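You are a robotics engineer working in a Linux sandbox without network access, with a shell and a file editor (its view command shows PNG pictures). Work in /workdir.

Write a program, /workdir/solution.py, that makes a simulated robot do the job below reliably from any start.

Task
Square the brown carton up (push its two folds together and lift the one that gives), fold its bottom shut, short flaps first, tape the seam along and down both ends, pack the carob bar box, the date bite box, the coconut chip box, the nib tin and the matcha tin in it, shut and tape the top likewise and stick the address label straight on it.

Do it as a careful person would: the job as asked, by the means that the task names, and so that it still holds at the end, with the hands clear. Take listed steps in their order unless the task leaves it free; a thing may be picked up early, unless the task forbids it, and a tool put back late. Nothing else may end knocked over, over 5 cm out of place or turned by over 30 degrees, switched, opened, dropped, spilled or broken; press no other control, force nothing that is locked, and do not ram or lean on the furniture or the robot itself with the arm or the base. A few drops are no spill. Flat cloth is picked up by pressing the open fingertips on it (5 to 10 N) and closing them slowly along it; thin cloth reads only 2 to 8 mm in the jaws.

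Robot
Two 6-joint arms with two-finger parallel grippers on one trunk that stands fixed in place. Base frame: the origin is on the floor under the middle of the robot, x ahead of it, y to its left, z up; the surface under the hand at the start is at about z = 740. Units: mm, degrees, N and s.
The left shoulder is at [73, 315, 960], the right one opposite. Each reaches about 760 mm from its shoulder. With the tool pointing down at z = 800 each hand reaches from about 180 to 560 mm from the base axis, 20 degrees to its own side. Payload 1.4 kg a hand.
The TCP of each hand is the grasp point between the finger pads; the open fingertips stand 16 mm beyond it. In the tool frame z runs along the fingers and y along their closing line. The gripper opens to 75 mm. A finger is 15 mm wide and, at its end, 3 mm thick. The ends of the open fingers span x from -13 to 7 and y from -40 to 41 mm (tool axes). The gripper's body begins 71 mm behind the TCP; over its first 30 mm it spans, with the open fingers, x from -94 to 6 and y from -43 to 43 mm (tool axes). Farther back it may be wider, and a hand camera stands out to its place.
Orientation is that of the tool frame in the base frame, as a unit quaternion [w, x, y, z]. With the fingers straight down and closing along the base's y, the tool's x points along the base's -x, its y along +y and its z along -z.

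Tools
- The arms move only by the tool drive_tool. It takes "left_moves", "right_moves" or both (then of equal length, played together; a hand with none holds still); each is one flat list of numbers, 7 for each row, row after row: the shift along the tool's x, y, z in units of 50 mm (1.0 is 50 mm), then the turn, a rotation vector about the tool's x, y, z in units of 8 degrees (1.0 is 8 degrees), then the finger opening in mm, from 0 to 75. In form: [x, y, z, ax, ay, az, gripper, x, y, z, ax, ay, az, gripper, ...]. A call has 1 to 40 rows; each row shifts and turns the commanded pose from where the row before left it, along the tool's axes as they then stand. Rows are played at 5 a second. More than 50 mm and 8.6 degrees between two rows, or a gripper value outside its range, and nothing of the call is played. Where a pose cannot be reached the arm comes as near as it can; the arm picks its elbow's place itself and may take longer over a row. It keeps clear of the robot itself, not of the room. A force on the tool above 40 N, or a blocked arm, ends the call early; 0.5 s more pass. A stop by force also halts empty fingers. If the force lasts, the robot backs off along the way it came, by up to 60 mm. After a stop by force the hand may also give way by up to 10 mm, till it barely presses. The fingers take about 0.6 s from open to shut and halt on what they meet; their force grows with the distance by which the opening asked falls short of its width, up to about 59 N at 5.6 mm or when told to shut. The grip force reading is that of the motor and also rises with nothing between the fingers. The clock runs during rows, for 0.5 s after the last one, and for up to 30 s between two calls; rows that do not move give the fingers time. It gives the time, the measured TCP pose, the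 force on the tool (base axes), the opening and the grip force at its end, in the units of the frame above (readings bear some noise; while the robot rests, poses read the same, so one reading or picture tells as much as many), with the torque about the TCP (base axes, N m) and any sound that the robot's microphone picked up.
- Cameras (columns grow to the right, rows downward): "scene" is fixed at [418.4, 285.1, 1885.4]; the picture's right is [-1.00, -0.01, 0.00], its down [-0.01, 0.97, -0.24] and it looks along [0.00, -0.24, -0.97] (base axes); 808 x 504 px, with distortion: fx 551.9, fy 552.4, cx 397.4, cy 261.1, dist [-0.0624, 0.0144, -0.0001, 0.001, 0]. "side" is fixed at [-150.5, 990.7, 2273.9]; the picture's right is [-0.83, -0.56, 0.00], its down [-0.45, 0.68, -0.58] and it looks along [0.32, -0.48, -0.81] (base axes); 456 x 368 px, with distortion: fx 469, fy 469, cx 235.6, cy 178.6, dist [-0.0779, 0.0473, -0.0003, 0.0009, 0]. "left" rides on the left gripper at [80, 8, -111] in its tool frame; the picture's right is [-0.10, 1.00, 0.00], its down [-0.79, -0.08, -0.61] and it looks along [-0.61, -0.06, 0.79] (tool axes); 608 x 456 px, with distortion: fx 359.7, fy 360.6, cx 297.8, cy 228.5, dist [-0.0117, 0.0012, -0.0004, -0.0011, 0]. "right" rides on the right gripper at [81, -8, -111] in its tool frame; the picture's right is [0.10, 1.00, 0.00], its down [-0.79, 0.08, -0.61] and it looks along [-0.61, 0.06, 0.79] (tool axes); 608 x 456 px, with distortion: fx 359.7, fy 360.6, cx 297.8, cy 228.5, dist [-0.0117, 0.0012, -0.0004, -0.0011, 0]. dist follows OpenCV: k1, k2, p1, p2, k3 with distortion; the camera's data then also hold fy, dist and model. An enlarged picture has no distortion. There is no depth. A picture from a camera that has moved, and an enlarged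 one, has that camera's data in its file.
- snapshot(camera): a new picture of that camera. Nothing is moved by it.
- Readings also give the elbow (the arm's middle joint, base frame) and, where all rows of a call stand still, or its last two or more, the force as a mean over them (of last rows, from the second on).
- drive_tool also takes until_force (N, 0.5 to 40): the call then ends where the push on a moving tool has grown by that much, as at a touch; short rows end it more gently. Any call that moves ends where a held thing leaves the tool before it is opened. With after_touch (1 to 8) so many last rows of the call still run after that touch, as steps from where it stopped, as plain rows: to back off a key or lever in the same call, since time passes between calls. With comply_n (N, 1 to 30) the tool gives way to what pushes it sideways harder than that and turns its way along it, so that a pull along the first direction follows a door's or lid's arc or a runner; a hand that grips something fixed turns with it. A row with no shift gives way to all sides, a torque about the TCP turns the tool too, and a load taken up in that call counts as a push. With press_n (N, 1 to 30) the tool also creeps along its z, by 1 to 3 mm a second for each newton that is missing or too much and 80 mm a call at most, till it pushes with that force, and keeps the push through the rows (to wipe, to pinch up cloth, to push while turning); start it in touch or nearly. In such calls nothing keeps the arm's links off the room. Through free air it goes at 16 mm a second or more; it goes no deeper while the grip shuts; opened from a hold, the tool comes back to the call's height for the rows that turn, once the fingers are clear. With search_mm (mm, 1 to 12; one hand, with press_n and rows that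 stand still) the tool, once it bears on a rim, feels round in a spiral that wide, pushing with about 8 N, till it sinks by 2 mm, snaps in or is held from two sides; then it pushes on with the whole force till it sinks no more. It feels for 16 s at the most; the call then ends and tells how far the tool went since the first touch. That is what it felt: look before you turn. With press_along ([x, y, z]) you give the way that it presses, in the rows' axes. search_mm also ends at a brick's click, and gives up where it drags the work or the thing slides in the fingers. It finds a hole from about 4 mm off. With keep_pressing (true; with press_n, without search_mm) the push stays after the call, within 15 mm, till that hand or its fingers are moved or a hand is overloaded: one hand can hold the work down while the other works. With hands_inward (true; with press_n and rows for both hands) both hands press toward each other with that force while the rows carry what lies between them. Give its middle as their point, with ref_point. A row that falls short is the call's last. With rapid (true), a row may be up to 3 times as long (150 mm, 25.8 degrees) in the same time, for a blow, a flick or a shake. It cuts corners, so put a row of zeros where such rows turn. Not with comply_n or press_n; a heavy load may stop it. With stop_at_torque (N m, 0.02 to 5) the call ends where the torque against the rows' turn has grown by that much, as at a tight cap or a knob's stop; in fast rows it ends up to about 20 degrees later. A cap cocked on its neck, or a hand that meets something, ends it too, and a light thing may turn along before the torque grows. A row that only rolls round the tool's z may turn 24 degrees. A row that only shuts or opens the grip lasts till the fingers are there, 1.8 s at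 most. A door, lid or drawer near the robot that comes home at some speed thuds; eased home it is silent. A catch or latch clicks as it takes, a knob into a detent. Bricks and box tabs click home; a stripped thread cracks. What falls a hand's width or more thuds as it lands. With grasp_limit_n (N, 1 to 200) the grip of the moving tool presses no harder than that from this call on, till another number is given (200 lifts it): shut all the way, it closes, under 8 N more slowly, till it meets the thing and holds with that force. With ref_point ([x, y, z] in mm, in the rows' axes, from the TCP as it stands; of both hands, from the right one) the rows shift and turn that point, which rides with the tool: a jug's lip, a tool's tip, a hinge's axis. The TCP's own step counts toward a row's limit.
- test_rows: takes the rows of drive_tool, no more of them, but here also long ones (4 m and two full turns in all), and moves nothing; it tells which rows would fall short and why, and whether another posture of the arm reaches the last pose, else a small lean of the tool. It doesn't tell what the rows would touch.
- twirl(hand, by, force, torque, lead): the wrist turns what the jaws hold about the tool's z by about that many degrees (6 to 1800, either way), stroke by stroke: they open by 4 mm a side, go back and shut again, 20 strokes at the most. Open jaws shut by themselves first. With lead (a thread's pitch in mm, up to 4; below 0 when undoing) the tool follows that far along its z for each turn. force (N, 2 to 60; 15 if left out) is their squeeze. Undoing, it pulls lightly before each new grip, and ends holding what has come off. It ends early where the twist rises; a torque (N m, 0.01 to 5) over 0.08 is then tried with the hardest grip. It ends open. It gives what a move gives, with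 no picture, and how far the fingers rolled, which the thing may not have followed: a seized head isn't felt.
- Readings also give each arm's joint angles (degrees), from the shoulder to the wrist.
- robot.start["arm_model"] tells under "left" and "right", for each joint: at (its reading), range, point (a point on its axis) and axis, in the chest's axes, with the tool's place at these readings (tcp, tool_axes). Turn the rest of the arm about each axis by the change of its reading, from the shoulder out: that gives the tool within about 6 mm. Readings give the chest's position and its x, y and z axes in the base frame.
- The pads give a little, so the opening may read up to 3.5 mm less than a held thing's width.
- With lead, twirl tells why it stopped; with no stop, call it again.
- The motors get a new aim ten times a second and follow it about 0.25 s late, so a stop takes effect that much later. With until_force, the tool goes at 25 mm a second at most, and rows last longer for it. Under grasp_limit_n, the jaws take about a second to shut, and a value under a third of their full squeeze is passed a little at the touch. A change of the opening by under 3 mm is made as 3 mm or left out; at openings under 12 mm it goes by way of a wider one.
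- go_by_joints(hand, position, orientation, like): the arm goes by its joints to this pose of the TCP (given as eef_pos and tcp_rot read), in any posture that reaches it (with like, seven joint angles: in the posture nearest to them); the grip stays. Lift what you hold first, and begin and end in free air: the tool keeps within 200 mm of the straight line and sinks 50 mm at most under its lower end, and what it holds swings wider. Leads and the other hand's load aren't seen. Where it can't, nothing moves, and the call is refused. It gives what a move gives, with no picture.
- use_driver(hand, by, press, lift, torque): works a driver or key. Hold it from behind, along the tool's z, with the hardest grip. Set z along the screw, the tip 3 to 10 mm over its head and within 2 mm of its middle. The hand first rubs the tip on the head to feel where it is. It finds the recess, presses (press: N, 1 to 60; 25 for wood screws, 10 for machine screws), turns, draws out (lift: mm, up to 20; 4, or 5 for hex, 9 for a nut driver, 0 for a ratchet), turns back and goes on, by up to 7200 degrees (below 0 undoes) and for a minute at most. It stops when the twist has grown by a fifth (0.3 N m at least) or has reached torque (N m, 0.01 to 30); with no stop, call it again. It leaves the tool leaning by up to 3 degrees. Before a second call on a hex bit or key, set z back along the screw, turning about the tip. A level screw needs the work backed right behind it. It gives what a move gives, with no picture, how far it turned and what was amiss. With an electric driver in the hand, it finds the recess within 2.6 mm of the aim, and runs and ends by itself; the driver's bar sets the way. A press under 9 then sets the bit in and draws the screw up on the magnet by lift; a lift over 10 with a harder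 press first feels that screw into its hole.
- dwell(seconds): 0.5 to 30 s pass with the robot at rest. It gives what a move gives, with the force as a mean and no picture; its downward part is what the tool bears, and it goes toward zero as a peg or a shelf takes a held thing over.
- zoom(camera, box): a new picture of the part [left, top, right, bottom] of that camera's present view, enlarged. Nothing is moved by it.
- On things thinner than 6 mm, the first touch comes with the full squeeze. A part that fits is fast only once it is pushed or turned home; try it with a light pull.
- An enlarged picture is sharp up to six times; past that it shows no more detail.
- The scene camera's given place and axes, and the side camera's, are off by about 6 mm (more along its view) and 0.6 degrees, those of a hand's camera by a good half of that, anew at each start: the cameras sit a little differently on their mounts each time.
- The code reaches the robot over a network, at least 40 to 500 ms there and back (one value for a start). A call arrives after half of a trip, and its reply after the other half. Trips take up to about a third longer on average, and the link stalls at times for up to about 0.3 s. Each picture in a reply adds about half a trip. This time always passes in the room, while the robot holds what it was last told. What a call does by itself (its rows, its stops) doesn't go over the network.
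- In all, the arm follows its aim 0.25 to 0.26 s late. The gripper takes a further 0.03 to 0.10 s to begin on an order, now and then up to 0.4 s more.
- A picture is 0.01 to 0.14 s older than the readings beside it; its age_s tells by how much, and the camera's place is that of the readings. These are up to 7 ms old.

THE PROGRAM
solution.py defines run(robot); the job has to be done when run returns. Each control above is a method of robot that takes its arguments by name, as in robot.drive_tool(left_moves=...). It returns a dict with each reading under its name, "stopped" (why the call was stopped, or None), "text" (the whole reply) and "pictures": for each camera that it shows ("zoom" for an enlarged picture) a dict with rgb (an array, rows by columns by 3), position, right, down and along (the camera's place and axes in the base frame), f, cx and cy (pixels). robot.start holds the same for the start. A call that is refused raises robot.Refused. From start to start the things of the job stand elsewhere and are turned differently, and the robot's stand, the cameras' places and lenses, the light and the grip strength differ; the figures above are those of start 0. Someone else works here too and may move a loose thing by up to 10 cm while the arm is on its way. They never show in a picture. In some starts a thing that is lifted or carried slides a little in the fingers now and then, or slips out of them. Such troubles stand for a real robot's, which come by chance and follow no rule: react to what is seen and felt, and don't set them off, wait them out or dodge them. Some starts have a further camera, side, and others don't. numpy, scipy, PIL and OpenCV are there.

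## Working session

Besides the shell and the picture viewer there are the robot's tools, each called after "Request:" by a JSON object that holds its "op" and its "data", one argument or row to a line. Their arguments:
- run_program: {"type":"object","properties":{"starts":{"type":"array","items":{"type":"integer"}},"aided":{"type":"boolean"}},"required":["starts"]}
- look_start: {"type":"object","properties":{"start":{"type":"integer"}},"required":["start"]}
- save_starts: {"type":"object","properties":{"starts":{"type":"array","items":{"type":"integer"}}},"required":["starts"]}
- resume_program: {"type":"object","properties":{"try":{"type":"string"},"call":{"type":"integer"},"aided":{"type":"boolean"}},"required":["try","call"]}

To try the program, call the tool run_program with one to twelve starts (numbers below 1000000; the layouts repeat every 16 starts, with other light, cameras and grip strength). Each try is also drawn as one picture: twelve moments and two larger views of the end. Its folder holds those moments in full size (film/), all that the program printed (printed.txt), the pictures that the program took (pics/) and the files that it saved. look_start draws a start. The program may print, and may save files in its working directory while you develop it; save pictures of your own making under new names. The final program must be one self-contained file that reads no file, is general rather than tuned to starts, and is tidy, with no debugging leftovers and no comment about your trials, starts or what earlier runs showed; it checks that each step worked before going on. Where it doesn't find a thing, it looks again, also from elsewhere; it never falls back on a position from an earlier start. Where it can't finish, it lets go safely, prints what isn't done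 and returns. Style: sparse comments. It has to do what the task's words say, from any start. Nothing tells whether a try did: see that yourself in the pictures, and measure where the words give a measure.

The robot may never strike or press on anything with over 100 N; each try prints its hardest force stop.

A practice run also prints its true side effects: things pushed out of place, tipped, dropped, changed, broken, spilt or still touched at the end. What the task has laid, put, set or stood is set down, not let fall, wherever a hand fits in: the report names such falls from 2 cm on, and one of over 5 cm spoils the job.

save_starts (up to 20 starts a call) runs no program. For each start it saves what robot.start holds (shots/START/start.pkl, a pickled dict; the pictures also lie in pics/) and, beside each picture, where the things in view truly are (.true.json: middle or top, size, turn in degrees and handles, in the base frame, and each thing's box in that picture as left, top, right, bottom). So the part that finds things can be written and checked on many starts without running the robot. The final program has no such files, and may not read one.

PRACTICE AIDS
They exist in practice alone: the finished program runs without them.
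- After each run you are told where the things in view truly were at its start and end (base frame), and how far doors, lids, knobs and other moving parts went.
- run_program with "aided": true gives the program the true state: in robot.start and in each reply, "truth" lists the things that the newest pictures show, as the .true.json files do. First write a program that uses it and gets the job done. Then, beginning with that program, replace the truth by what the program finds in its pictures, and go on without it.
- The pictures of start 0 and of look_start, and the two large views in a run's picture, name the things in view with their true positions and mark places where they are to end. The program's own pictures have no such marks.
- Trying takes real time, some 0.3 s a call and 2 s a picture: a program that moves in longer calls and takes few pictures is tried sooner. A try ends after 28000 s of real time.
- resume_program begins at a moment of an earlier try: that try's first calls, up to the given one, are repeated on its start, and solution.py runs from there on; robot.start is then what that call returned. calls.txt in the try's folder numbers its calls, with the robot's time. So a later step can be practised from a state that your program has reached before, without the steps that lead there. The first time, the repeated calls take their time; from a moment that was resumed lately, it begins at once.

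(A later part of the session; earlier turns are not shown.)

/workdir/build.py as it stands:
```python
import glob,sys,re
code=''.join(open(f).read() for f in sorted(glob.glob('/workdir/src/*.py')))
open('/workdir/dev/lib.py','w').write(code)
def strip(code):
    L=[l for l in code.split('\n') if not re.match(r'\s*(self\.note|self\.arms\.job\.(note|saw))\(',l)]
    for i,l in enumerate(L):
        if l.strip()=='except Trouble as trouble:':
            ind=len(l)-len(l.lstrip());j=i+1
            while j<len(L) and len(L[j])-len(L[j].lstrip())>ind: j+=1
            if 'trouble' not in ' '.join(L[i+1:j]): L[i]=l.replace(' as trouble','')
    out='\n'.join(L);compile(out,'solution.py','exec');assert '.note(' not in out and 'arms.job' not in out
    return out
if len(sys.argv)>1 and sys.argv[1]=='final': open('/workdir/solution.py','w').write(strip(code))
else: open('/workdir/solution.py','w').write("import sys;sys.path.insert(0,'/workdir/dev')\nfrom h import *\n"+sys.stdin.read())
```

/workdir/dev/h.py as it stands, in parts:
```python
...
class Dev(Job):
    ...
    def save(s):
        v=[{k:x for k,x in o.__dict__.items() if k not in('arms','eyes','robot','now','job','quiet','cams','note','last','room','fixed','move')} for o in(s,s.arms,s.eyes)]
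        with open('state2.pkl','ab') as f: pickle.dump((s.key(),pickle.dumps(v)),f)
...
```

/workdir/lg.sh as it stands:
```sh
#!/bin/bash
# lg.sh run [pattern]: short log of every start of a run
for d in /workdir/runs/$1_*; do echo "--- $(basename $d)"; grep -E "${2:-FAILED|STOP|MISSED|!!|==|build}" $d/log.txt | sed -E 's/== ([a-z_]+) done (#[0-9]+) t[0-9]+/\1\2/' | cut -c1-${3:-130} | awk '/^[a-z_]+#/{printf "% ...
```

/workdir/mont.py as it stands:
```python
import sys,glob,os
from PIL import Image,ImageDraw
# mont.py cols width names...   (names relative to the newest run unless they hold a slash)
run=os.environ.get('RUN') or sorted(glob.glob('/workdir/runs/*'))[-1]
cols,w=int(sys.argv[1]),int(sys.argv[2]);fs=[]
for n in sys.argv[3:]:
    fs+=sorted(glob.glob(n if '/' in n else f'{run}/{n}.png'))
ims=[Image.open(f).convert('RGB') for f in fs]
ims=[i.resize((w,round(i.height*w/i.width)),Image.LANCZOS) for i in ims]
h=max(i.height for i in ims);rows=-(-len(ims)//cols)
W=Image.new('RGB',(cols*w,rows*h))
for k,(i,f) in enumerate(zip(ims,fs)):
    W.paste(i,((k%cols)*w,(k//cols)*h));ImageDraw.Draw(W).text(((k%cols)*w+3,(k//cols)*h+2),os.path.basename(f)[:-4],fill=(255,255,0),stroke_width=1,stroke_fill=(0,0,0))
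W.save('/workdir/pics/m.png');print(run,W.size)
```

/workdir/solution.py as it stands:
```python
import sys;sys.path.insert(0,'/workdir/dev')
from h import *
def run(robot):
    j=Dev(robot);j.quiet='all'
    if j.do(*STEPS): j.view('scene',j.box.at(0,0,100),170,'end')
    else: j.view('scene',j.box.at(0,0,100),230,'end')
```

Request:
{"op": "run_program", "data": {
  "starts": [0,1,2,3,9,12],
  "aided": true
}}

```text
start 0: the program ran to its end; ended at 1276 s after 629 calls; force stops 0; side effects: none; picture: runs/126_start0/film.png
truly, at the start (base frame, mm): carob bar box middle [330.0, 310.0, 764.0], turned -88.0 degrees; brown carton inside top [448.0, 59.0, 818.0], turned -115.0 degrees; date bite box middle [410.0, 313.0, 766.0], turned -88.0 degrees; coconut chip box middle [485.0, 315.0, 766.0], turned -88.0 degrees; nib tin middle [555.0, 363.0, 767.0], turned -88.0 degrees; matcha tin middle [558.0, 273.0, 767.0], turned -88.0 degrees; address label middle [726.0, -340.0, 815.0], turned -100.0 degrees; brown carton back bottom flap middle [345.0, -59.0, 751.0], turned to 0.0 degrees (shut 90.0, open 0.0); brown carton back wall middle [426.0, -96.0, 751.0], turned to 178.0 degrees (shut 90.0, open 0.0); brown carton front bottom flap middle [408.0, 77.0, 742.0], turned to 0.0 degrees (shut 90.0, open 0.0); brown carton left bottom flap middle [427.0, 107.0, 748.0], turned to 0.0 degrees (shut 90.0, open 0.0); brown carton back top flap middle [506.0, -134.0, 751.0], turned to 0.0 degrees (shut 90.0, open 0.0); brown carton left wall middle [504.0, 72.0, 748.0], turned to 2.0 degrees (shut 90.0, open 0.0); brown carton front top flap middle [569.0, 2.0, 742.0], turned to 0.0 degrees (shut 90.0, open 0.0); brown carton left top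 flap middle [581.0, 36.0, 748.0], turned to 0.0 degrees (shut 90.0, open 0.0); snack board middle [440.0, 314.0, 744.0], turned -88.0 degrees
truly, at the end (base frame, mm): brown carton middle [390.0, -99.0, 792.0], turned 150.0 degrees; carob bar box middle [461.0, -15.0, 762.0], turned -29.0 degrees; brown carton inside top [428.0, -32.0, 748.0], turned 150.0 degrees; coconut chip box middle [424.0, -77.0, 800.0], turned -33.0 degrees; nib tin middle [491.0, -29.0, 799.0], turned -125.0 degrees; matcha tin middle [434.0, 2.0, 796.0], turned -112.0 degrees; address label middle [409.0, -60.0, 845.0], turned -120.0 degrees; red tape gun middle [446.0, -353.0, 777.0], turned -5.0 degrees; tape gun board middle [450.0, -347.0, 744.0], turned -104.0 degrees; snack board middle [440.0, 314.0, 744.0], turned -88.0 degrees; brown carton front top flap middle [409.0, -66.0, 843.0], turned to 90.2 degrees (shut 90.0, open 0.0)
truly, parts that move: brown carton back bottom flap turns from 90 (shut) to 0 (open) degrees: 0 at the start, -33.6 to 90.3 on the way, 90 at the end; brown carton back wall turns from 90 (shut) to 0 (open) degrees: 178 at the start, 45 to 178 on the way, 92.5 at the end; brown carton front bottom flap turns from 90 (shut) to 0 (open) degrees: 0 at the start, -11.1 to 90.3 on the way, 90 at the end; brown carton left bottom flap turns from 90 (shut) to 0 (open) degrees: 0 at the start, 0 to 103 on the way, 89.7 at the end; brown carton back top flap turns from 90 (shut) to 0 (open) degrees: 0 at the start, -3.4 to 90.3 on the way, 90.2 at the end; brown carton left wall turns from 90 (shut) to 0 (open) degrees: 2 at the start, 2 to 135 on the way, 87.5 at the end; brown carton front top flap turns from 90 (shut) to 0 (open) degrees: 0 at the start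, -0.6 to 90.3 on the way, 90.2 at the end; brown carton left top flap turns from 90 (shut) to 0 (open) degrees: 0 at the start, -5.4 to 103.8 on the way, 89.9 at the end

start 1: the program ran to its end; ended at 1505 s after 674 calls; force stops 1, the hardest at 40 N; side effects: none; picture: runs/126_start1/film.png
truly, at the start (base frame, mm): brown carton middle [408.0, 44.0, 742.0], turned -111.0 degrees; carob bar box middle [272.0, 303.0, 764.0], turned -91.0 degrees; brown carton inside top [366.0, 60.0, 818.0], turned -111.0 degrees; date bite box middle [352.0, 302.0, 766.0], turned -91.0 degrees; coconut chip box middle [427.0, 301.0, 766.0], turned -91.0 degrees; nib tin middle [499.0, 344.0, 767.0], turned -91.0 degrees; matcha tin middle [498.0, 254.0, 767.0], turned -91.0 degrees; address label middle [671.0, -341.0, 815.0], turned -76.0 degrees; brown carton back bottom flap middle [271.0, -64.0, 751.0], turned to 0.0 degrees (shut 90.0, open 0.0); brown carton back wall middle [354.0, -96.0, 751.0], turned to 178.0 degrees (shut 90.0, open 0.0); brown carton front bottom flap middle [325.0, 76.0, 742.0], turned to 0.0 degrees (shut 90.0, open 0.0); brown carton left bottom flap middle [342.0, 107.0, 748.0], turned to 0.0 degrees (shut 90.0, open 0.0); brown carton back top flap middle [437.0, -128.0, 751.0], turned to 0.0 degrees (shut 90.0, open 0.0); brown carton left wall middle [421.0, 77.0, 748.0], turned to 2.0 degrees (shut 90.0, open 0.0); brown carton front top flap middle [491.0, 12.0, 742.0], turned to 0.0 degrees (shut 90.0, open 0.0); brown carton left top flap middle [500.0, 46.0, 748.0], turned to 0.0 degrees (shut 90.0, open 0.0)
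truly, at the end (base frame, mm): brown carton middle [406.0, -99.0, 792.0], turned 149.0 degrees; carob bar box middle [483.0, -16.0, 762.0], turned -30.0 degrees; brown carton inside top [445.0, -33.0, 748.0], turned 149.0 degrees; date bite box middle [451.0, -76.0, 764.0], turned -31.0 degrees; coconut chip box middle [440.0, -79.0, 800.0], turned -34.0 degrees; nib tin middle [507.0, -31.0, 799.0], turned -126.0 degrees; matcha tin middle [453.0, 9.0, 796.0], turned -117.0 degrees; address label middle [435.0, -62.0, 845.0], turned -120.0 degrees; red tape gun middle [388.0, -338.0, 777.0], turned 12.0 degrees; tape gun board middle [392.0, -331.0, 744.0], turned -85.0 degrees; brown carton front top flap middle [425.0, -66.0, 843.0], turned to 90.2 degrees (shut 90.0, open 0.0); brown carton left top flap middle [508.0, -70.0, 839.0], turned to 89.9 degrees (shut 90.0, open 0.0); brown carton right top flap middle [381.0, 4.0, 839.0], turned to 89.9 degrees (shut 90.0, open 0.0); snack board middle [382.0, 301.0, 744.0], turned -91.0 degrees; brown carton front bottom flap middle [425.0, -66.0, 742.0], turned to 90.0 degrees (shut 90.0, open 0.0); brown carton left wall middle [541.0, -90.0, 792.0], turned to 89.8 degrees (shut 90.0, open 0.0)
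truly, parts that move: brown carton back bottom flap turns from 90 (shut) to 0 (open) degrees: 0 at the start, -31.1 to 90.3 on the way, 90 at the end; brown carton back wall turns from 90 (shut) to 0 (open) degrees: 178 at the start, 45 to 178 on the way, 90.2 at the end; brown carton front bottom flap turns from 90 (shut) to 0 (open) degrees: 0 at the start, -1.3 to 90.3 on the way, 90 at the end; brown carton left bottom flap turns from 90 (shut) to 0 (open) degrees: 0 at the start, 0 to 106.6 on the way, 89.7 at the end; brown carton back top flap turns from 90 (shut) to 0 (open) degrees: 0 at the start, -2 to 90.3 on the way, 90.2 at the end; brown carton left wall turns from 90 (shut) to 0 (open) degrees: 2 at the start, 2 to 135 on the way, 89.8 at the end; brown carton front top flap turns from 90 (shut) to 0 (open) degrees: 0 at the start, -0.6 to 90.3 on the way, 90.2 at the end; brown carton left top flap turns from 90 (shut) to 0 (open) degrees: 0 at the start, -2.5 to 103.8 on the way, 89.9 at the end

start 2: the program ran to its end; ended at 1525 s after 656 calls; force stops 1, the hardest at 40 N; side effects: none; picture: runs/126_start2/film.png
truly, at the start (base frame, mm): brown carton middle [495.0, 58.0, 742.0], turned -95.0 degrees; carob bar box middle [374.0, 361.0, 764.0], turned -92.0 degrees; brown carton inside top [450.0, 61.0, 818.0], turned -95.0 degrees; date bite box middle [454.0, 359.0, 766.0], turned -92.0 degrees; coconut chip box middle [529.0, 357.0, 766.0], turned -92.0 degrees; nib tin middle [602.0, 400.0, 767.0], turned -92.0 degrees; matcha tin middle [600.0, 310.0, 767.0], turned -92.0 degrees; address label middle [763.0, -272.0, 815.0], turned -81.0 degrees; brown carton back bottom flap middle [394.0, -85.0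, 751.0], turned to 0.0 degrees (shut 90.0, open 0.0); brown carton front bottom flap middle [406.0, 65.0, 742.0], turned to 0.0 degrees (shut 90.0, open 0.0); brown carton right bottom flap middle [395.0, -120.0, 744.0], turned to -0.0 degrees (shut 90.0, open 0.0); brown carton left bottom flap middle [413.0, 99.0, 748.0], turned to 0.0 degrees (shut 90.0, open 0.0); brown carton back wall middle [483.0, -92.0, 751.0], turned to 178.0 degrees (shut 90.0, open 0.0); brown carton left wall middle [498.0, 93.0, 748.0], turned to 2.0 degrees (shut 90.0, open 0.0); brown carton back top flap middle [571.0, -99.0, 751.0], turned to 0.0 degrees (shut 90.0, open 0.0); brown carton front top flap middle [583.0, 50.0, 742.0], turned to 0.0 degrees (shut 90.0, open 0.0)
truly, at the end (base frame, mm): brown carton middle [399.0, -89.0, 792.0], turned 150.0 degrees; carob bar box middle [476.0, -6.0, 763.0], turned 151.0 degrees; brown carton inside top [437.0, -22.0, 748.0], turned 150.0 degrees; date bite box middle [438.0, -69.0, 764.0], turned -31.0 degrees; coconut chip box middle [434.0, -66.0, 800.0], turned -32.0 degrees; nib tin middle [498.0, -17.0, 799.0], turned -131.0 degrees; matcha tin middle [448.0, 9.0, 796.0], turned -121.0 degrees; address label middle [425.0, -46.0, 845.0], turned -119.0 degrees; red tape gun middle [507.0, -347.0, 777.0], turned -13.0 degrees; tape gun board middle [516.0, -342.0, 744.0], turned -112.0 degrees; brown carton front top flap middle [418.0, -56.0, 843.0], turned to 90.2 degrees (shut 90.0, open 0.0); brown carton left top flap middle [498.0, -59.0, 839.0], turned to 89.9 degrees (shut 90.0, open 0.0); snack board middle [484.0, 358.0, 744.0], turned -92.0 degrees; brown carton right top flap middle [372.0, 18.0, 839.0], turned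 to 89.9 degrees (shut 90.0, open 0.0); brown carton front bottom flap middle [418.0, -56.0, 742.0], turned to 90.0 degrees (shut 90.0, open 0.0); brown carton left wall middle [532.0, -76.0, 792.0], turned to 87.5 degrees (shut 90.0, open 0.0)
truly, parts that move: brown carton back bottom flap turns from 90 (shut) to 0 (open) degrees: 0 at the start, -32.9 to 90.3 on the way, 90 at the end; brown carton front bottom flap turns from 90 (shut) to 0 (open) degrees: 0 at the start, -12.4 to 90.3 on the way, 90 at the end; brown carton right bottom flap turns from 90 (shut) to 0 (open) degrees: -0 at the start, -0 to 101.8 on the way, 89.7 at the end; brown carton left bottom flap turns from 90 (shut) to 0 (open) degrees: 0 at the start, 0 to 100.9 on the way, 89.7 at the end; brown carton back wall turns from 90 (shut) to 0 (open) degrees: 178 at the start, 45 to 178 on the way, 92.5 at the end; brown carton left wall turns from 90 (shut) to 0 (open) degrees: 2 at the start, 2 to 135 on the way, 87.5 at the end; brown carton back top flap turns from 90 (shut) to 0 (open) degrees: 0 at the start, -1.1 to 90.3 on the way, 90.2 at the end; brown carton front top flap turns from 90 (shut) to 0 (open) degrees: 0 at the start, -8.6 to 90.3 on the way, 90.2 at the end

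start 3: the program ran to its end; ended at 1398 s after 632 calls; force stops 0; side effects: none; picture: runs/126_start3/film.png
truly, at the start (base frame, mm): brown carton middle [519.0, 74.0, 742.0], turned -88.0 degrees; carob bar box middle [370.0, 363.0, 764.0], turned -97.0 degrees; brown carton inside top [474.0, 72.0, 818.0], turned -88.0 degrees; date bite box middle [449.0, 353.0, 766.0], turned -97.0 degrees; coconut chip box middle [523.0, 344.0, 766.0], turned -97.0 degrees; nib tin middle [601.0, 379.0, 767.0], turned -97.0 degrees; matcha tin middle [589.0, 290.0, 767.0], turned -97.0 degrees; address label middle [762.0, -243.0, 815.0], turned -104.0 degrees; brown carton back bottom flap middle [435.0, -79.0, 751.0], turned to 0.0 degrees (shut 90.0, open 0.0); brown carton front bottom flap middle [430.0, 71.0, 742.0], turned to 0.0 degrees (shut 90.0, open 0.0); brown carton left bottom flap middle [433.0, 106.0, 748.0], turned to 0.0 degrees (shut 90.0, open 0.0); brown carton right bottom flap middle [441.0, -114.0, 744.0], turned to -0.0 degrees (shut 90.0, open 0.0); brown carton back wall middle [524.0, -76.0, 751.0], turned to 178.0 degrees (shut 90.0, open 0.0); brown carton left wall middle [518.0, 109.0, 748.0], turned to 2.0 degrees (shut 90.0, open 0.0); brown carton back top flap middle [613.0, -73.0, 751.0], turned to 0.0 degrees (shut 90.0, open 0.0); brown carton front top flap middle [608.0, 77.0, 742.0], turned to 0.0 degrees (shut 90.0, open 0.0)
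truly, at the end (base frame, mm): brown carton middle [412.0, -95.0, 792.0], turned 149.0 degrees; carob bar box middle [491.0, -14.0, 763.0], turned 150.0 degrees; brown carton inside top [452.0, -30.0, 748.0], turned 149.0 degrees; date bite box middle [455.0, -74.0, 764.0], turned 149.0 degrees; coconut chip box middle [453.0, -74.0, 800.0], turned 149.0 degrees; nib tin middle [534.0, -29.0, 800.0], turned -138.0 degrees; matcha tin middle [459.0, 3.0, 796.0], turned -129.0 degrees; address label middle [437.0, -56.0, 845.0], turned -122.0 degrees; red tape gun middle [513.0, -322.0, 777.0], turned 13.0 degrees; tape gun board middle [515.0, -312.0, 744.0], turned -87.0 degrees; snack board middle [479.0, 349.0, 744.0], turned -97.0 degrees; brown carton front top flap middle [432.0, -63.0, 843.0], turned to 90.2 degrees (shut 90.0, open 0.0)
truly, parts that move: brown carton back bottom flap turns from 90 (shut) to 0 (open) degrees: 0 at the start, -30.7 to 90.3 on the way, 90 at the end; brown carton front bottom flap turns from 90 (shut) to 0 (open) degrees: 0 at the start, -12.4 to 90.3 on the way, 90 at the end; brown carton left bottom flap turns from 90 (shut) to 0 (open) degrees: 0 at the start, 0 to 97.8 on the way, 89.7 at the end; brown carton right bottom flap turns from 90 (shut) to 0 (open) degrees: -0 at the start, -0 to 99.8 on the way, 89.7 at the end; brown carton back wall turns from 90 (shut) to 0 (open) degrees: 178 at the start, 45 to 178 on the way, 92.5 at the end; brown carton left wall turns from 90 (shut) to 0 (open) degrees: 2 at the start, 2 to 135 on the way, 87.5 at the end; brown carton back top flap turns from 90 (shut) to 0 (open) degrees: 0 at the start, -2.1 to 90.3 on the way, 90.2 at the end; brown carton front top flap turns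 from 90 (shut) to 0 (open) degrees: 0 at the start, -0.8 to 90.3 on the way, 90.2 at the end

start 9: the program ran to its end; ended at 1562 s after 707 calls; force stops 0; side effects: none; picture: runs/126_start9/film.png
truly, at the start (base frame, mm): brown carton middle [396.0, -24.0, 742.0], turned -99.0 degrees; carob bar box middle [319.0, 270.0, 764.0], turned -92.0 degrees; brown carton inside top [352.0, -18.0, 818.0], turned -99.0 degrees; date bite box middle [399.0, 267.0, 766.0], turned -92.0 degrees; coconut chip box middle [474.0, 265.0, 766.0], turned -92.0 degrees; nib tin middle [547.0, 308.0, 767.0], turned -92.0 degrees; matcha tin middle [544.0, 218.0, 767.0], turned -92.0 degrees; address label middle [749.0, -386.0, 815.0], turned -64.0 degrees; brown carton front bottom flap middle [308.0, -11.0, 742.0], turned to 0.0 degrees (shut 90.0, open 0.0); brown carton left bottom flap middle [317.0, 23.0, 748.0], turned to 0.0 degrees (shut 90.0, open 0.0); brown carton back bottom flap middle [285.0, -159.0, 751.0], turned to 0.0 degrees (shut 90.0, open 0.0); brown carton left wall middle [401.0, 10.0, 748.0], turned to 2.0 degrees (shut 90.0, open 0.0); brown carton back wall middle [373.0, -172.0, 751.0], turned to 178.0 degrees (shut 90.0, open 0.0); brown carton front top flap middle [484.0, -38.0, 742.0], turned to 0.0 degrees (shut 90.0, open 0.0); brown carton left top flap middle [485.0, -3.0, 748.0], turned to 0.0 degrees (shut 90.0, open 0.0); brown carton back top flap middle [461.0, -186.0, 751.0], turned to 0.0 degrees (shut 90.0, open 0.0)
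truly, at the end (base frame, mm): brown carton middle [392.0, -83.0, 792.0], turned 150.0 degrees; carob bar box middle [467.0, -2.0, 762.0], turned -29.0 degrees; brown carton inside top [430.0, -17.0, 748.0], turned 150.0 degrees; date bite box middle [430.0, -64.0, 764.0], turned -32.0 degrees; coconut chip box middle [429.0, -61.0, 800.0], turned -31.0 degrees; nib tin middle [494.0, -15.0, 799.0], turned -123.0 degrees; matcha tin middle [442.0, 14.0, 796.0], turned -111.0 degrees; address label middle [419.0, -43.0, 845.0], turned -121.0 degrees; red tape gun middle [452.0, -453.0, 777.0], turned 22.0 degrees; tape gun board middle [451.0, -444.0, 744.0], turned -77.0 degrees; snack board middle [429.0, 266.0, 744.0], turned -92.0 degrees; brown carton front top flap middle [411.0, -50.0, 843.0], turned to 90.2 degrees (shut 90.0, open 0.0)
truly, parts that move: brown carton front bottom flap turns from 90 (shut) to 0 (open) degrees: 0 at the start, -12.4 to 90.3 on the way, 90 at the end; brown carton left bottom flap turns from 90 (shut) to 0 (open) degrees: 0 at the start, 0 to 101 on the way, 89.7 at the end; brown carton back bottom flap turns from 90 (shut) to 0 (open) degrees: 0 at the start, -31.3 to 90.3 on the way, 90 at the end; brown carton left wall turns from 90 (shut) to 0 (open) degrees: 2 at the start, 2 to 135 on the way, 89.4 at the end; brown carton back wall turns from 90 (shut) to 0 (open) degrees: 178 at the start, 45 to 178 on the way, 90.6 at the end; brown carton front top flap turns from 90 (shut) to 0 (open) degrees: 0 at the start, -5.8 to 90.3 on the way, 90.2 at the end; brown carton left top flap turns from 90 (shut) to 0 (open) degrees: 0 at the start, -2.4 to 101 on the way, 89.9 at the end; brown carton back top flap turns from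 90 (shut) to 0 (open) degrees: 0 at the start, -1.3 to 90.3 on the way, 90.2 at the end

start 12: the program ran to its end; ended at 1455 s after 652 calls; force stops 0; side effects: none; picture: runs/126_start12/film.png
truly, at the start (base frame, mm): brown carton middle [361.0, -111.0, 742.0], turned -66.0 degrees; carob bar box middle [236.0, 232.0, 764.0], turned -89.0 degrees; brown carton inside top [320.0, -129.0, 818.0], turned -66.0 degrees; date bite box middle [316.0, 234.0, 766.0], turned -89.0 degrees; coconut chip box middle [390.0, 236.0, 766.0], turned -89.0 degrees; nib tin middle [461.0, 283.0, 767.0], turned -89.0 degrees; matcha tin middle [463.0, 193.0, 767.0], turned -89.0 degrees; address label middle [657.0, -430.0, 815.0], turned -75.0 degrees; brown carton left bottom flap middle [269.0, -113.0, 748.0], turned to 0.0 degrees (shut 90.0, open 0.0); brown carton left wall middle [347.0, -79.0, 748.0], turned to 2.0 degrees (shut 90.0, open 0.0); brown carton front bottom flap middle [279.0, -147.0, 742.0], turned to 0.0 degrees (shut 90.0, open 0.0); brown carton left top flap middle [424.0, -45.0, 748.0], turned to 0.0 degrees (shut 90.0, open 0.0); brown carton front top flap middle [442.0, -76.0, 742.0], turned to 0.0 degrees (shut 90.0, open 0.0); brown carton back bottom flap middle [339.0, -284.0, 751.0], turned to 0.0 degrees (shut 90.0, open 0.0); brown carton back wall middle [421.0, -249.0, 751.0], turned to 178.0 degrees (shut 90.0, open 0.0); brown carton back top flap middle [502.0, -213.0, 751.0], turned to 0.0 degrees (shut 90.0, open 0.0)
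truly, at the end (base frame, mm): brown carton middle [357.0, -87.0, 792.0], turned 149.0 degrees; carob bar box middle [433.0, -1.0, 762.0], turned -30.0 degrees; brown carton inside top [396.0, -21.0, 748.0], turned 149.0 degrees; date bite box middle [392.0, -63.0, 764.0], turned -30.0 degrees; coconut chip box middle [392.0, -61.0, 800.0], turned -29.0 degrees; nib tin middle [472.0, -18.0, 800.0], turned -133.0 degrees; matcha tin middle [398.0, 16.0, 796.0], turned -102.0 degrees; address label middle [388.0, -50.0, 845.0], turned -120.0 degrees; red tape gun middle [384.0, -513.0, 777.0], turned 6.0 degrees; tape gun board middle [389.0, -507.0, 744.0], turned -92.0 degrees; snack board middle [346.0, 235.0, 744.0], turned -89.0 degrees; brown carton front top flap middle [376.0, -54.0, 843.0], turned to 90.3 degrees (shut 90.0, open 0.0); brown carton right top flap middle [331.0, 19.0, 839.0], turned to 89.9 degrees (shut 90.0, open 0.0); brown carton right wall middle [297.0, 38.0, 792.0], turned to 87.5 degrees (shut 90.0, open 0.0); brown carton left top flap middle [456.0, -58.0, 839.0], turned to 89.9 degrees (shut 90.0, open 0.0)
truly, parts that move: brown carton left bottom flap turns from 90 (shut) to 0 (open) degrees: 0 at the start, 0 to 107.9 on the way, 89.7 at the end; brown carton left wall turns from 90 (shut) to 0 (open) degrees: 2 at the start, 2 to 135 on the way, 87.5 at the end; brown carton front bottom flap turns from 90 (shut) to 0 (open) degrees: 0 at the start, -12.1 to 90.3 on the way, 90 at the end; brown carton left top flap turns from 90 (shut) to 0 (open) degrees: 0 at the start, -7.3 to 98.1 on the way, 89.9 at the end; brown carton front top flap turns from 90 (shut) to 0 (open) degrees: 0 at the start, -7.6 to 90.3 on the way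, 90.3 at the end; brown carton back bottom flap turns from 90 (shut) to 0 (open) degrees: 0 at the start, -31.9 to 90.3 on the way, 90 at the end; brown carton back wall turns from 90 (shut) to 0 (open) degrees: 178 at the start, 45 to 178 on the way, 92.5 at the end; brown carton back top flap turns from 90 (shut) to 0 (open) degrees: 0 at the start, -4.2 to 90.3 on the way, 90.2 at the end
```

```bash
cd /workdir; ./lg.sh 126 'FAILED|STOP|MISSED|!!|== stick|label [-0-9]'; python mont.py 3 520 end
```

```text
--- 126_start0
#111 !! reach right 2 425,-6,1040 47,42,35,86,102,-55
#116 !! reach right -2 405,-149,1036 18,23,63,90,63,-82
#130 !! reach right -1 399,-117,1039 23,24,61,89,64,-77
#602 MISSED address label scene 736,-315,-4 0.09 err 298,-253,25
#618 !! reach left 2 458,-69,881 43,62,32,66,94,12
#620 !! reach left 2 458,-69,881 43,62,32,66,94,12
#627 label -33,0,0 1
stick_label#627 
--- 126_start1
#108 FAILED raise_fold the fold did not rise
#144 !! reach right 2 425,-6,1040 47,42,35,86,102,-55
#149 !! reach right -1 399,-151,1036 18,22,66,89,63,-82
#164 !! reach right 0 393,-119,1039 23,23,63,88,64,-76
#627 STOP stopped in row 2 (right hand): the force on the tool passed its limit at 40 N (the readings are from after the stop); th
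#628 FAILED peel_label stopped in row 2 (right hand): the force on the tool passed its limit at 40 N (the reading
#647 MISSED address label scene 660,-302,41 0.10 err 215,-248,71
#672 label -30,-5,0 0
stick_label#672 
--- 126_start12
#94 FAILED raise_fold the fold did not rise
#130 !! reach right 2 425,-6,1040 47,42,35,86,102,-55
#135 !! reach right -2 405,-159,1036 17,23,64,90,63,-83
#150 !! reach right -1 399,-127,1039 22,23,62,89,64,-78
#625 MISSED address label scene 634,-408,42 0.09 err 239,-357,71
#635 !! reach right -4 274,17,923 76,53,63,92,149,32
#650 label -29,-10,0 0
stick_label#650 
--- 126_start2
#90 STOP stopped in row 7 (left hand): the force on the tool passed its limit at 40 N (the readings are from after the stop); the 
#92 FAILED raise_fold stopped in row 7 (left hand): the force on the tool passed its limit at 40 N (the readings
#95 !! reach right 2 455,-181,1014 11,36,49,86,82,26
#141 !! reach right 2 425,-6,1040 47,42,35,86,102,-55
#146 !! reach right -1 399,-150,1036 18,22,65,89,63,-81
#160 !! reach right 0 393,-118,1039 23,23,63,88,64,-76
#629 MISSED address label scene 761,-237,28 0.11 err 329,-184,57
#654 label -28,-4,0 1
stick_label#654 
--- 126_start3
#110 !! reach right 2 425,-6,1040 47,42,35,86,102,-55
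#115 !! reach right -2 401,-150,1036 18,22,65,90,63,-82
#129 !! reach right 0 395,-118,1039 23,23,62,88,64,-77
#605 MISSED address label scene 761,-224,-7 0.11 err 318,-161,24
#621 !! reach left 0 461,-70,881 43,65,28,68,94,10
#623 !! reach left 0 461,-70,881 43,65,28,68,94,10
#630 label -30,-4,0 0
stick_label#630 
--- 126_start9
#98 !! reach right 2 425,-6,1040 47,42,35,86,102,-55
#114 !! reach right -5 416,-154,1036 17,27,58,93,63,-85
#123 !! reach right -4 409,-122,1039 22,27,56,92,63,-80
#139 !! reach right -6 421,-155,1036 17,28,56,94,63,-86
#152 !! reach right -5 414,-123,1039 21,29,54,93,63,-81
#168 !! reach right -6 421,-156,1036 16,28,55,94,63,-86
#177 !! reach right -5 414,-125,1039 21,29,54,93,63,-81
#193 !! reach right -5 416,-154,1036 17,27,58,93,63,-86
#208 !! reach right -4 409,-123,1039 22,27,56,92,63,-80
#680 MISSED address label scene 752,-366,53 0.09 err 305,-313,83
#696 !! reach left 2 463,-64,881 42,62,33,66,94,11
#698 !! reach left 2 463,-64,881 42,62,33,66,94,11
#705 label -28,-3,0 -1
stick_label#705 
/workdir/runs/126_start9 (1560, 326)
```

View /workdir/pics/m.png

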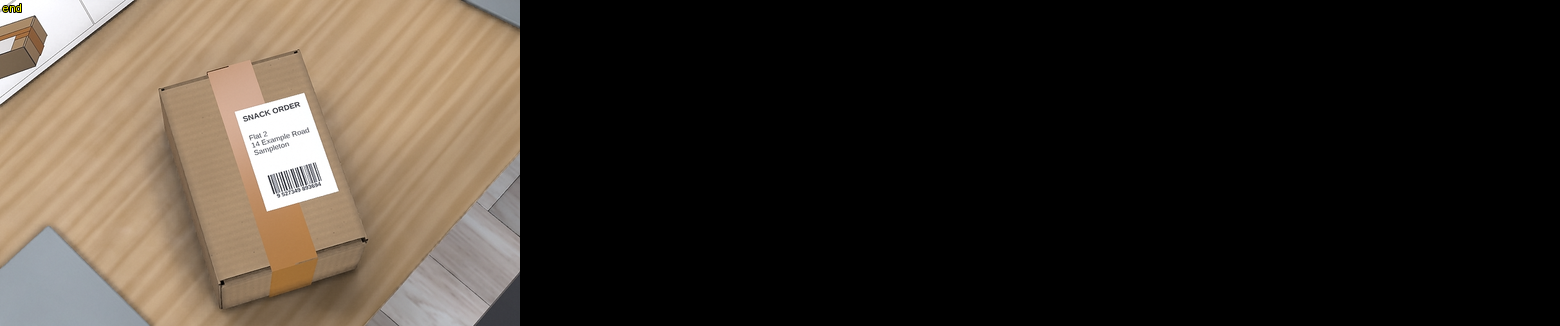

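```bash
cd /workdir && cat > ends.py <<'E'
import sys,glob
from PIL import Image,ImageDraw
run,name=sys.argv[1],(sys.argv[2:] or ['end.png'])[0]
fs=sorted(glob.glob(f'runs/{run}_*/{name}'));W=int((sys.argv[3:] or [520])[0]);cols=max(1,1560//W)
ims=[Image.open(f).convert('RGB') for f in fs];H=W*ims[0].height//ims[0].width
m=Image.new('RGB',(cols*W,H*((len(fs)+cols-1)//cols)))
for i,(f,im) in enumerate(zip(fs,ims)):
    im=im.resize((W,H));ImageDraw.Draw(im).text((3,3),f.split('/')[1],fill='yellow',stroke_width=1,stroke_fill='black');m.paste(im,(i%cols*W,i//cols*H))
m.save('pics/m.png')
E
python ends.py 126; ls runs/126_start9/film runs/126_start9 | head -40
```

```text
runs/126_start9:
calls.txt
end.pkl
end.png
film
film.png
log.txt
pics
printed.txt
saw_0004_flat.pkl
saw_0005_flat.pkl
saw_0055_flat.pkl
saw_0057_gun.pkl
saw_0058_gun.pkl
saw_0059_label.pkl
saw_0060_label.pkl
saw_0061_box.pkl
saw_0062_box.pkl
saw_0063_box.pkl
saw_0064_box.pkl
saw_0065_box.pkl
saw_0066_box.pkl
saw_0067_tin.pkl
saw_0068_tin.pkl
saw_0069_tin.pkl
saw_0070_tin.pkl
saw_0091_carton.pkl
saw_0103_carton.pkl
saw_0114_carton.pkl
saw_0128_carton.pkl
saw_0139_carton.pkl
saw_0157_carton.pkl
saw_0168_carton.pkl
saw_0182_carton.pkl
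saw_0193_carton.pkl
saw_0213_carton.pkl
saw_0237_carton.pkl
saw_0273_carton.pkl
saw_0274_gun.pkl
saw_0278_below.pkl
```

View /workdir/pics/m.png

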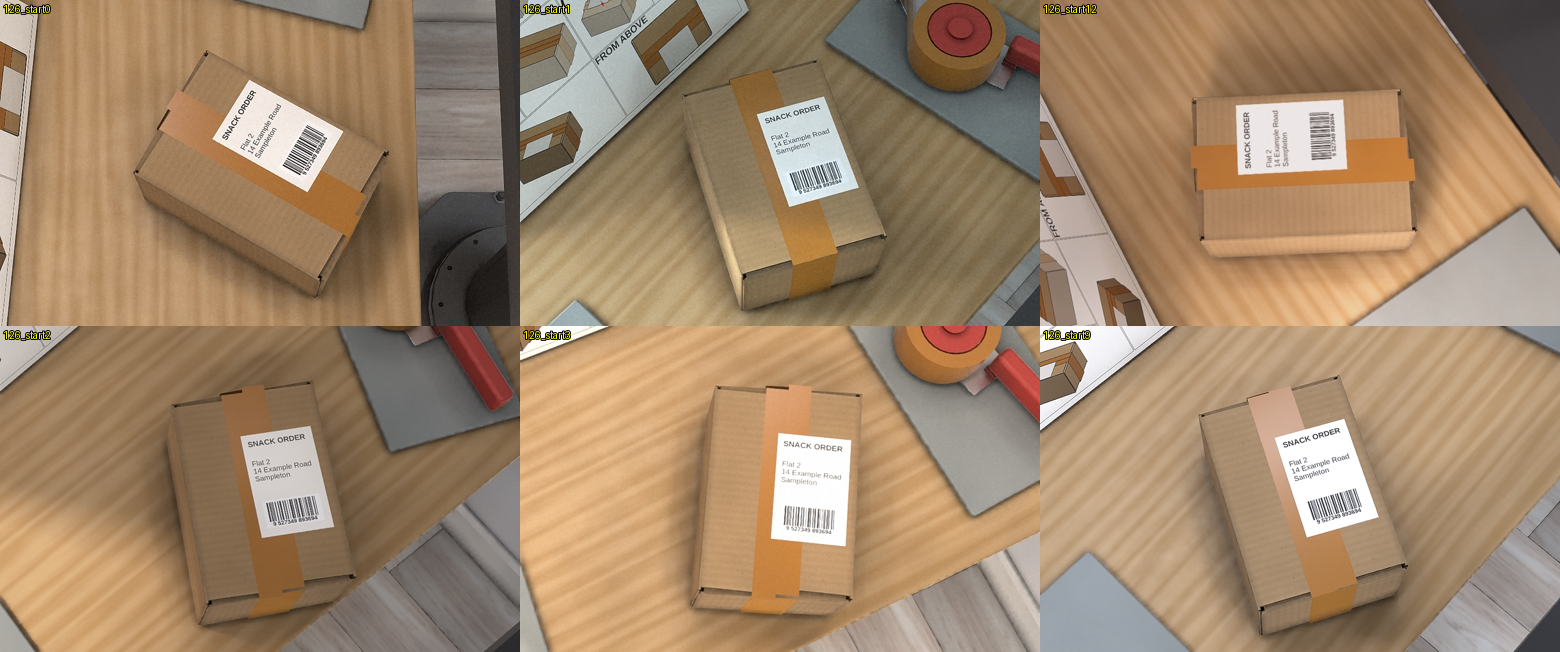

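View /workdir/runs/126_start9/film.png

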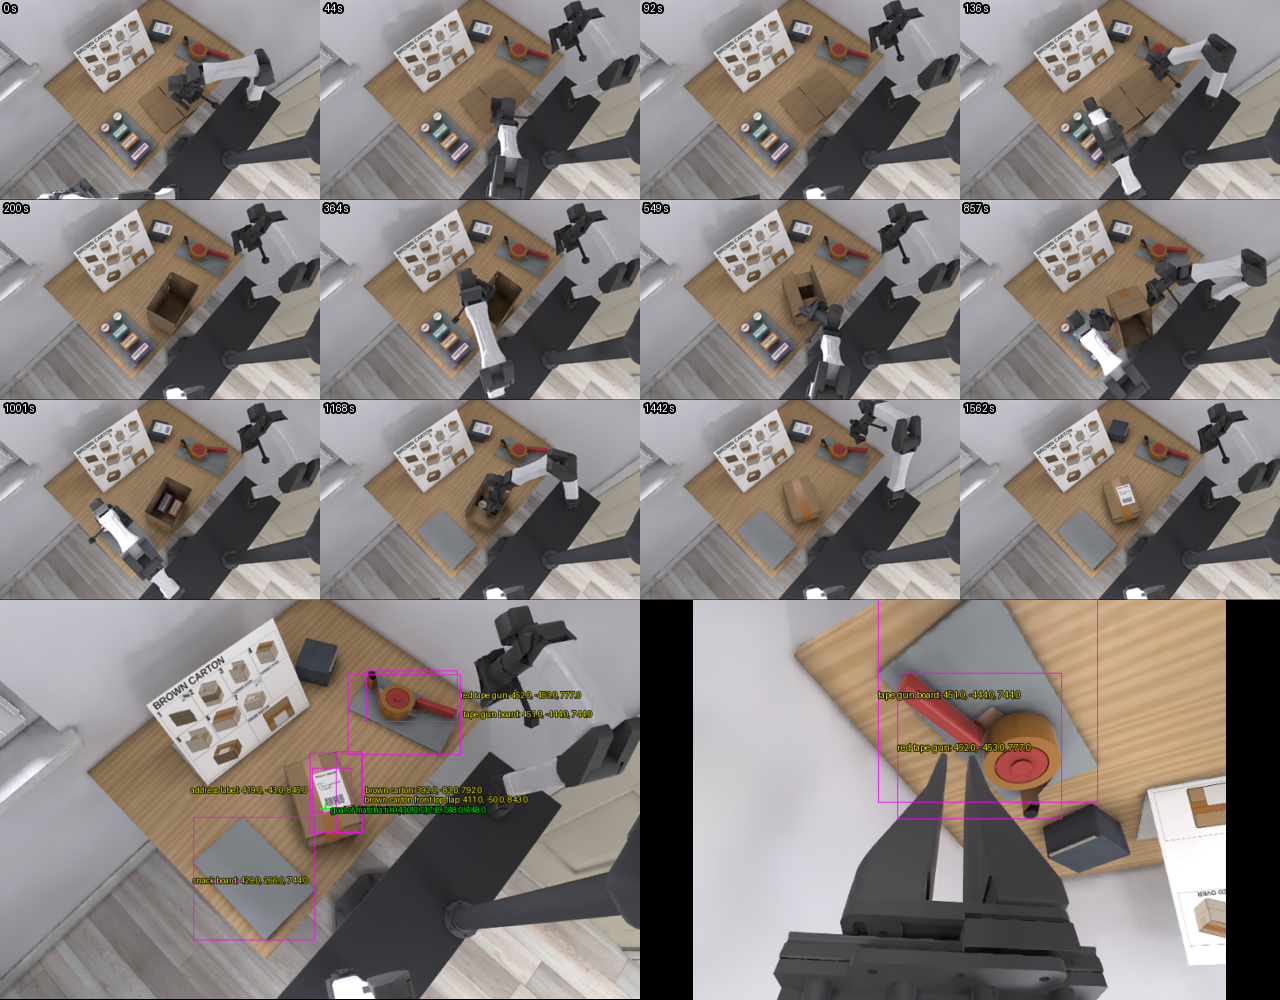

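```bash
cd /workdir && python build.py final && head -20 solution.py
```

```text
"""Squares up the brown carton, tapes its bottom, packs it, tapes its top and labels it."""
import re
from contextlib import suppress

import cv2
import numpy as np
from scipy import ndimage
from scipy.optimize import least_squares, minimize
from scipy.spatial.transform import Rotation

rad, deg = np.radians, np.degrees
TABLE = 740.0
UP = np.array([0.0, 0.0, 1.0])
DOWN = np.diag([-1.0, 1.0, -1.0])
SIDE = {"left": 1, "right": -1}
LOW = np.array([-148, -88, 17, -88, 2, -118.0])
HIGH = np.array([173, 118, 175, 88, 178, 118.0])
STIFFNESS = np.array([78, 80, 80, 28, 11, 10.0])  # N m per radian
```

Request:
{"op": "run_program", "data": {
  "starts": [20,23]
}}

```text
start 20: the program ran to its end; ended at 1338 s after 646 calls; force stops 0; side effects: none; picture: runs/127_start20/film.png
truly, at the start (base frame, mm): brown carton middle [421.0, -58.0, 742.0], turned -78.0 degrees; carob bar box middle [328.0, 232.0, 764.0], turned -95.0 degrees; brown carton inside top [377.0, -67.0, 818.0], turned -78.0 degrees; date bite box middle [408.0, 225.0, 766.0], turned -95.0 degrees; coconut chip box middle [482.0, 218.0, 766.0], turned -95.0 degrees; nib tin middle [558.0, 256.0, 767.0], turned -95.0 degrees; matcha tin middle [550.0, 167.0, 767.0], turned -95.0 degrees; address label middle [706.0, -408.0, 815.0], turned -86.0 degrees; brown carton front bottom flap middle [334.0, -76.0, 742.0], turned to 0.0 degrees (shut 90.0, open 0.0); brown carton back bottom flap middle [364.0, -222.0, 751.0], turned to 0.0 degrees (shut 90.0, open 0.0); brown carton left bottom flap middle [330.0, -40.0, 748.0], turned to 0.0 degrees (shut 90.0, open 0.0); brown carton back wall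 middle [451.0, -205.0, 751.0], turned to 178.0 degrees (shut 90.0, open 0.0); brown carton left wall middle [414.0, -23.0, 748.0], turned to 2.0 degrees (shut 90.0, open 0.0); brown carton front top flap middle [508.0, -40.0, 742.0], turned to 0.0 degrees (shut 90.0, open 0.0); brown carton left top flap middle [497.0, -6.0, 748.0], turned to 0.0 degrees (shut 90.0, open 0.0); brown carton back top flap middle [538.0, -187.0, 751.0], turned to 0.0 degrees (shut 90.0, open 0.0)
truly, at the end (base frame, mm): brown carton middle [402.0, -74.0, 792.0], turned 151.0 degrees; carob bar box middle [483.0, 7.0, 763.0], turned -28.0 degrees; brown carton inside top [440.0, -7.0, 748.0], turned 151.0 degrees; date bite box middle [446.0, -56.0, 765.0], turned -27.0 degrees; coconut chip box middle [434.0, -52.0, 800.0], turned -29.0 degrees; nib tin middle [497.0, 0.0, 799.0], turned -118.0 degrees; matcha tin middle [444.0, 26.0, 796.0], turned -107.0 degrees; address label middle [424.0, -31.0, 845.0], turned -119.0 degrees; snack board middle [437.0, 222.0, 744.0], turned -95.0 degrees; red tape gun middle [468.0, -508.0, 777.0], turned -2.0 degrees; tape gun board middle [468.0, -499.0, 744.0], turned -101.0 degrees; brown carton right wall middle [339.0, 50.0, 792.0], turned to 87.4 degrees (shut 90.0, open 0.0); brown carton right top flap middle [373.0, 32.0, 839.0], turned to 89.9 degrees (shut 90.0, open 0.0)
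truly, parts that move: brown carton front bottom flap turns from 90 (shut) to 0 (open) degrees: 0 at the start, -12.7 to 90.3 on the way, 90 at the end; brown carton back bottom flap turns from 90 (shut) to 0 (open) degrees: 0 at the start, -31.2 to 90.3 on the way, 90 at the end; brown carton left bottom flap turns from 90 (shut) to 0 (open) degrees: 0 at the start, 0 to 100.8 on the way, 89.7 at the end; brown carton back wall turns from 90 (shut) to 0 (open) degrees: 178 at the start, 45 to 178 on the way, 92.6 at the end; brown carton left wall turns from 90 (shut) to 0 (open) degrees: 2 at the start, 2 to 135 on the way, 87.4 at the end; brown carton front top flap turns from 90 (shut) to 0 (open) degrees: 0 at the start, -12.6 to 90.3 on the way, 90.2 at the end; brown carton left top flap turns from 90 (shut) to 0 (open) degrees: 0 at the start, -2.9 to 98.6 on the way, 89.9 at the end; brown carton back top flap turns from 90 (shut) to 0 (open) degrees: 0 at the start, -2.1 to 90.3 on the way, 90.2 at the end
The carton is packed, taped and labelled.

start 23: the program ran to its end; ended at 1165 s after 566 calls; force stops 1, the hardest at 40 N; side effects: none; picture: runs/127_start23/film.png
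truly, at the start (base frame, mm): brown carton middle [467.0, -21.0, 742.0], turned -70.0 degrees; carob bar box middle [320.0, 240.0, 764.0], turned -83.0 degrees; brown carton inside top [425.0, -36.0, 818.0], turned -70.0 degrees; date bite box middle [399.0, 249.0, 766.0], turned -83.0 degrees; coconut chip box middle [474.0, 258.0, 766.0], turned -83.0 degrees; nib tin middle [540.0, 312.0, 767.0], turned -83.0 degrees; matcha tin middle [550.0, 222.0, 767.0], turned -83.0 degrees; address label middle [753.0, -364.0, 815.0], turned -94.0 degrees; brown carton left bottom flap middle [375.0, -17.0, 748.0], turned to 0.0 degrees (shut 90.0, open 0.0); brown carton front bottom flap middle [384.0, -52.0, 742.0], turned to 0.0 degrees (shut 90.0, open 0.0); brown carton back bottom flap middle [435.0, -192.0, 751.0], turned to 0.0 degrees (shut 90.0, open 0.0); brown carton left wall middle [455.0, 12.0, 748.0], turned to 2.0 degrees (shut 90.0, open 0.0); brown carton back wall middle [519.0, -162.0, 751.0], turned to 178.0 degrees (shut 90.0, open 0.0); brown carton left top flap middle [535.0, 41.0, 748.0], turned to 0.0 degrees (shut 90.0, open 0.0); brown carton front top flap middle [550.0, 10.0, 742.0], turned to 0.0 degrees (shut 90.0, open 0.0); brown carton back top flap middle [602.0, -131.0, 751.0], turned to 0.0 degrees (shut 90.0, open 0.0)
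truly, at the end (base frame, mm): brown carton middle [392.0, -79.0, 792.0], turned 151.0 degrees; carob bar box middle [472.0, 2.0, 763.0], turned -28.0 degrees; brown carton inside top [430.0, -12.0, 748.0], turned 151.0 degrees; date bite box middle [438.0, -59.0, 765.0], turned -29.0 degrees; coconut chip box middle [430.0, -60.0, 800.0], turned -31.0 degrees; nib tin middle [496.0, -11.0, 799.0], turned -115.0 degrees; matcha tin middle [439.0, 24.0, 796.0], turned -104.0 degrees; address label middle [753.0, -364.0, 815.0], turned -94.0 degrees; red tape gun middle [462.0, -432.0, 777.0], turned -7.0 degrees; tape gun board middle [465.0, -424.0, 744.0], turned -106.0 degrees; brown carton front top flap middle [405.0, -57.0, 872.0], turned to 41.5 degrees (shut 90.0, open 0.0); brown carton left top flap middle [494.0, -48.0, 841.0], turned to 86.6 degrees (shut 90.0, open 0.0); brown carton right top flap middle [365.0, 25.0, 841.0], turned to 87.2 degrees (shut 90.0, open 0.0); snack board middle [429.0, 253.0, 744.0], turned -83.0 degrees; brown carton front bottom flap middle [411.0, -46.0, 742.0], turned to 90.0 degrees (shut 90.0, open 0.0); brown carton left wall middle [527.0, -66.0, 792.0], turned to 89.5 degrees (shut 90.0, open 0.0)
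truly, parts that move: brown carton left bottom flap turns from 90 (shut) to 0 (open) degrees: 0 at the start, 0 to 106.7 on the way, 89.7 at the end; brown carton front bottom flap turns from 90 (shut) to 0 (open) degrees: 0 at the start, -11.5 to 90.3 on the way, 90 at the end; brown carton back bottom flap turns from 90 (shut) to 0 (open) degrees: 0 at the start, -34.6 to 90.3 on the way, 90 at the end; brown carton left wall turns from 90 (shut) to 0 (open) degrees: 2 at the start, 2 to 135 on the way, 89.5 at the end; brown carton back wall turns from 90 (shut) to 0 (open) degrees: 178 at the start, 45 to 178 on the way, 90.5 at the end; brown carton left top flap turns from 90 (shut) to 0 (open) degrees: 0 at the start, -6 to 98.2 on the way, 86.6 at the end; brown carton front top flap turns from 90 (shut) to 0 (open) degrees: 0 at the start, -12.1 to 82.7 on the way, 41.5 at the end; brown carton back top flap turns from 90 (shut) to 0 (open) degrees: 0 at the start, -3.5 to 90.3 on the way, 50 at the end
Stopped, because the flaps would not stay folded. Not done: fold the top, tape the top, put the tape gun back, stick the label on straight.
```

```bash
cd /workdir && ls runs/127_start23 runs/127_start23/pics | head -20; ls runs/127_start23/pics | tail -22; grep -n -i -E "stop|force" runs/127_start23/calls.txt | head -5 | cut -c1-250; sed -n '455,570p' runs/127_start23/calls.txt | cut -c1-90 | grep -v drive_tool
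```

```text
runs/127_start23:
calls.txt
film
film.png
pics
printed.txt
solution.py

runs/127_start23/pics:
000_left.json
000_left.png
000_right.json
000_right.png
000_scene.json
000_scene.png
000_side.json
000_side.png
004_zoom.json
004_zoom.png
005_zoom.json
481_left.json
481_left.png
499_zoom.json
499_zoom.png
504_left.json
504_left.png
520_zoom.json
520_zoom.png
540_zoom.json
540_zoom.png
565_zoom.json
565_zoom.png
600_zoom.json
600_zoom.png
605_zoom.json
605_zoom.png
609_right.json
609_right.png
621_zoom.json
621_zoom.png
622_zoom.json
622_zoom.png
467 954.0 s go_by_joints
468 954.1 s zoom
485 985.0 s go_by_joints
486 985.8 s go_by_joints
487 985.8 s zoom
501 1017.9 s go_by_joints
510 1043.0 s go_by_joints
511 1043.1 s zoom
543 1111.9 s go_by_joints
544 1112.7 s go_by_joints
545 1112.7 s zoom
547 1133.0 s go_by_joints
548 1133.7 s go_by_joints
549 1133.8 s zoom
553 1141.5 s snapshot
564 1162.0 s go_by_joints
565 1162.0 s zoom
566 1165.0 s zoom
```

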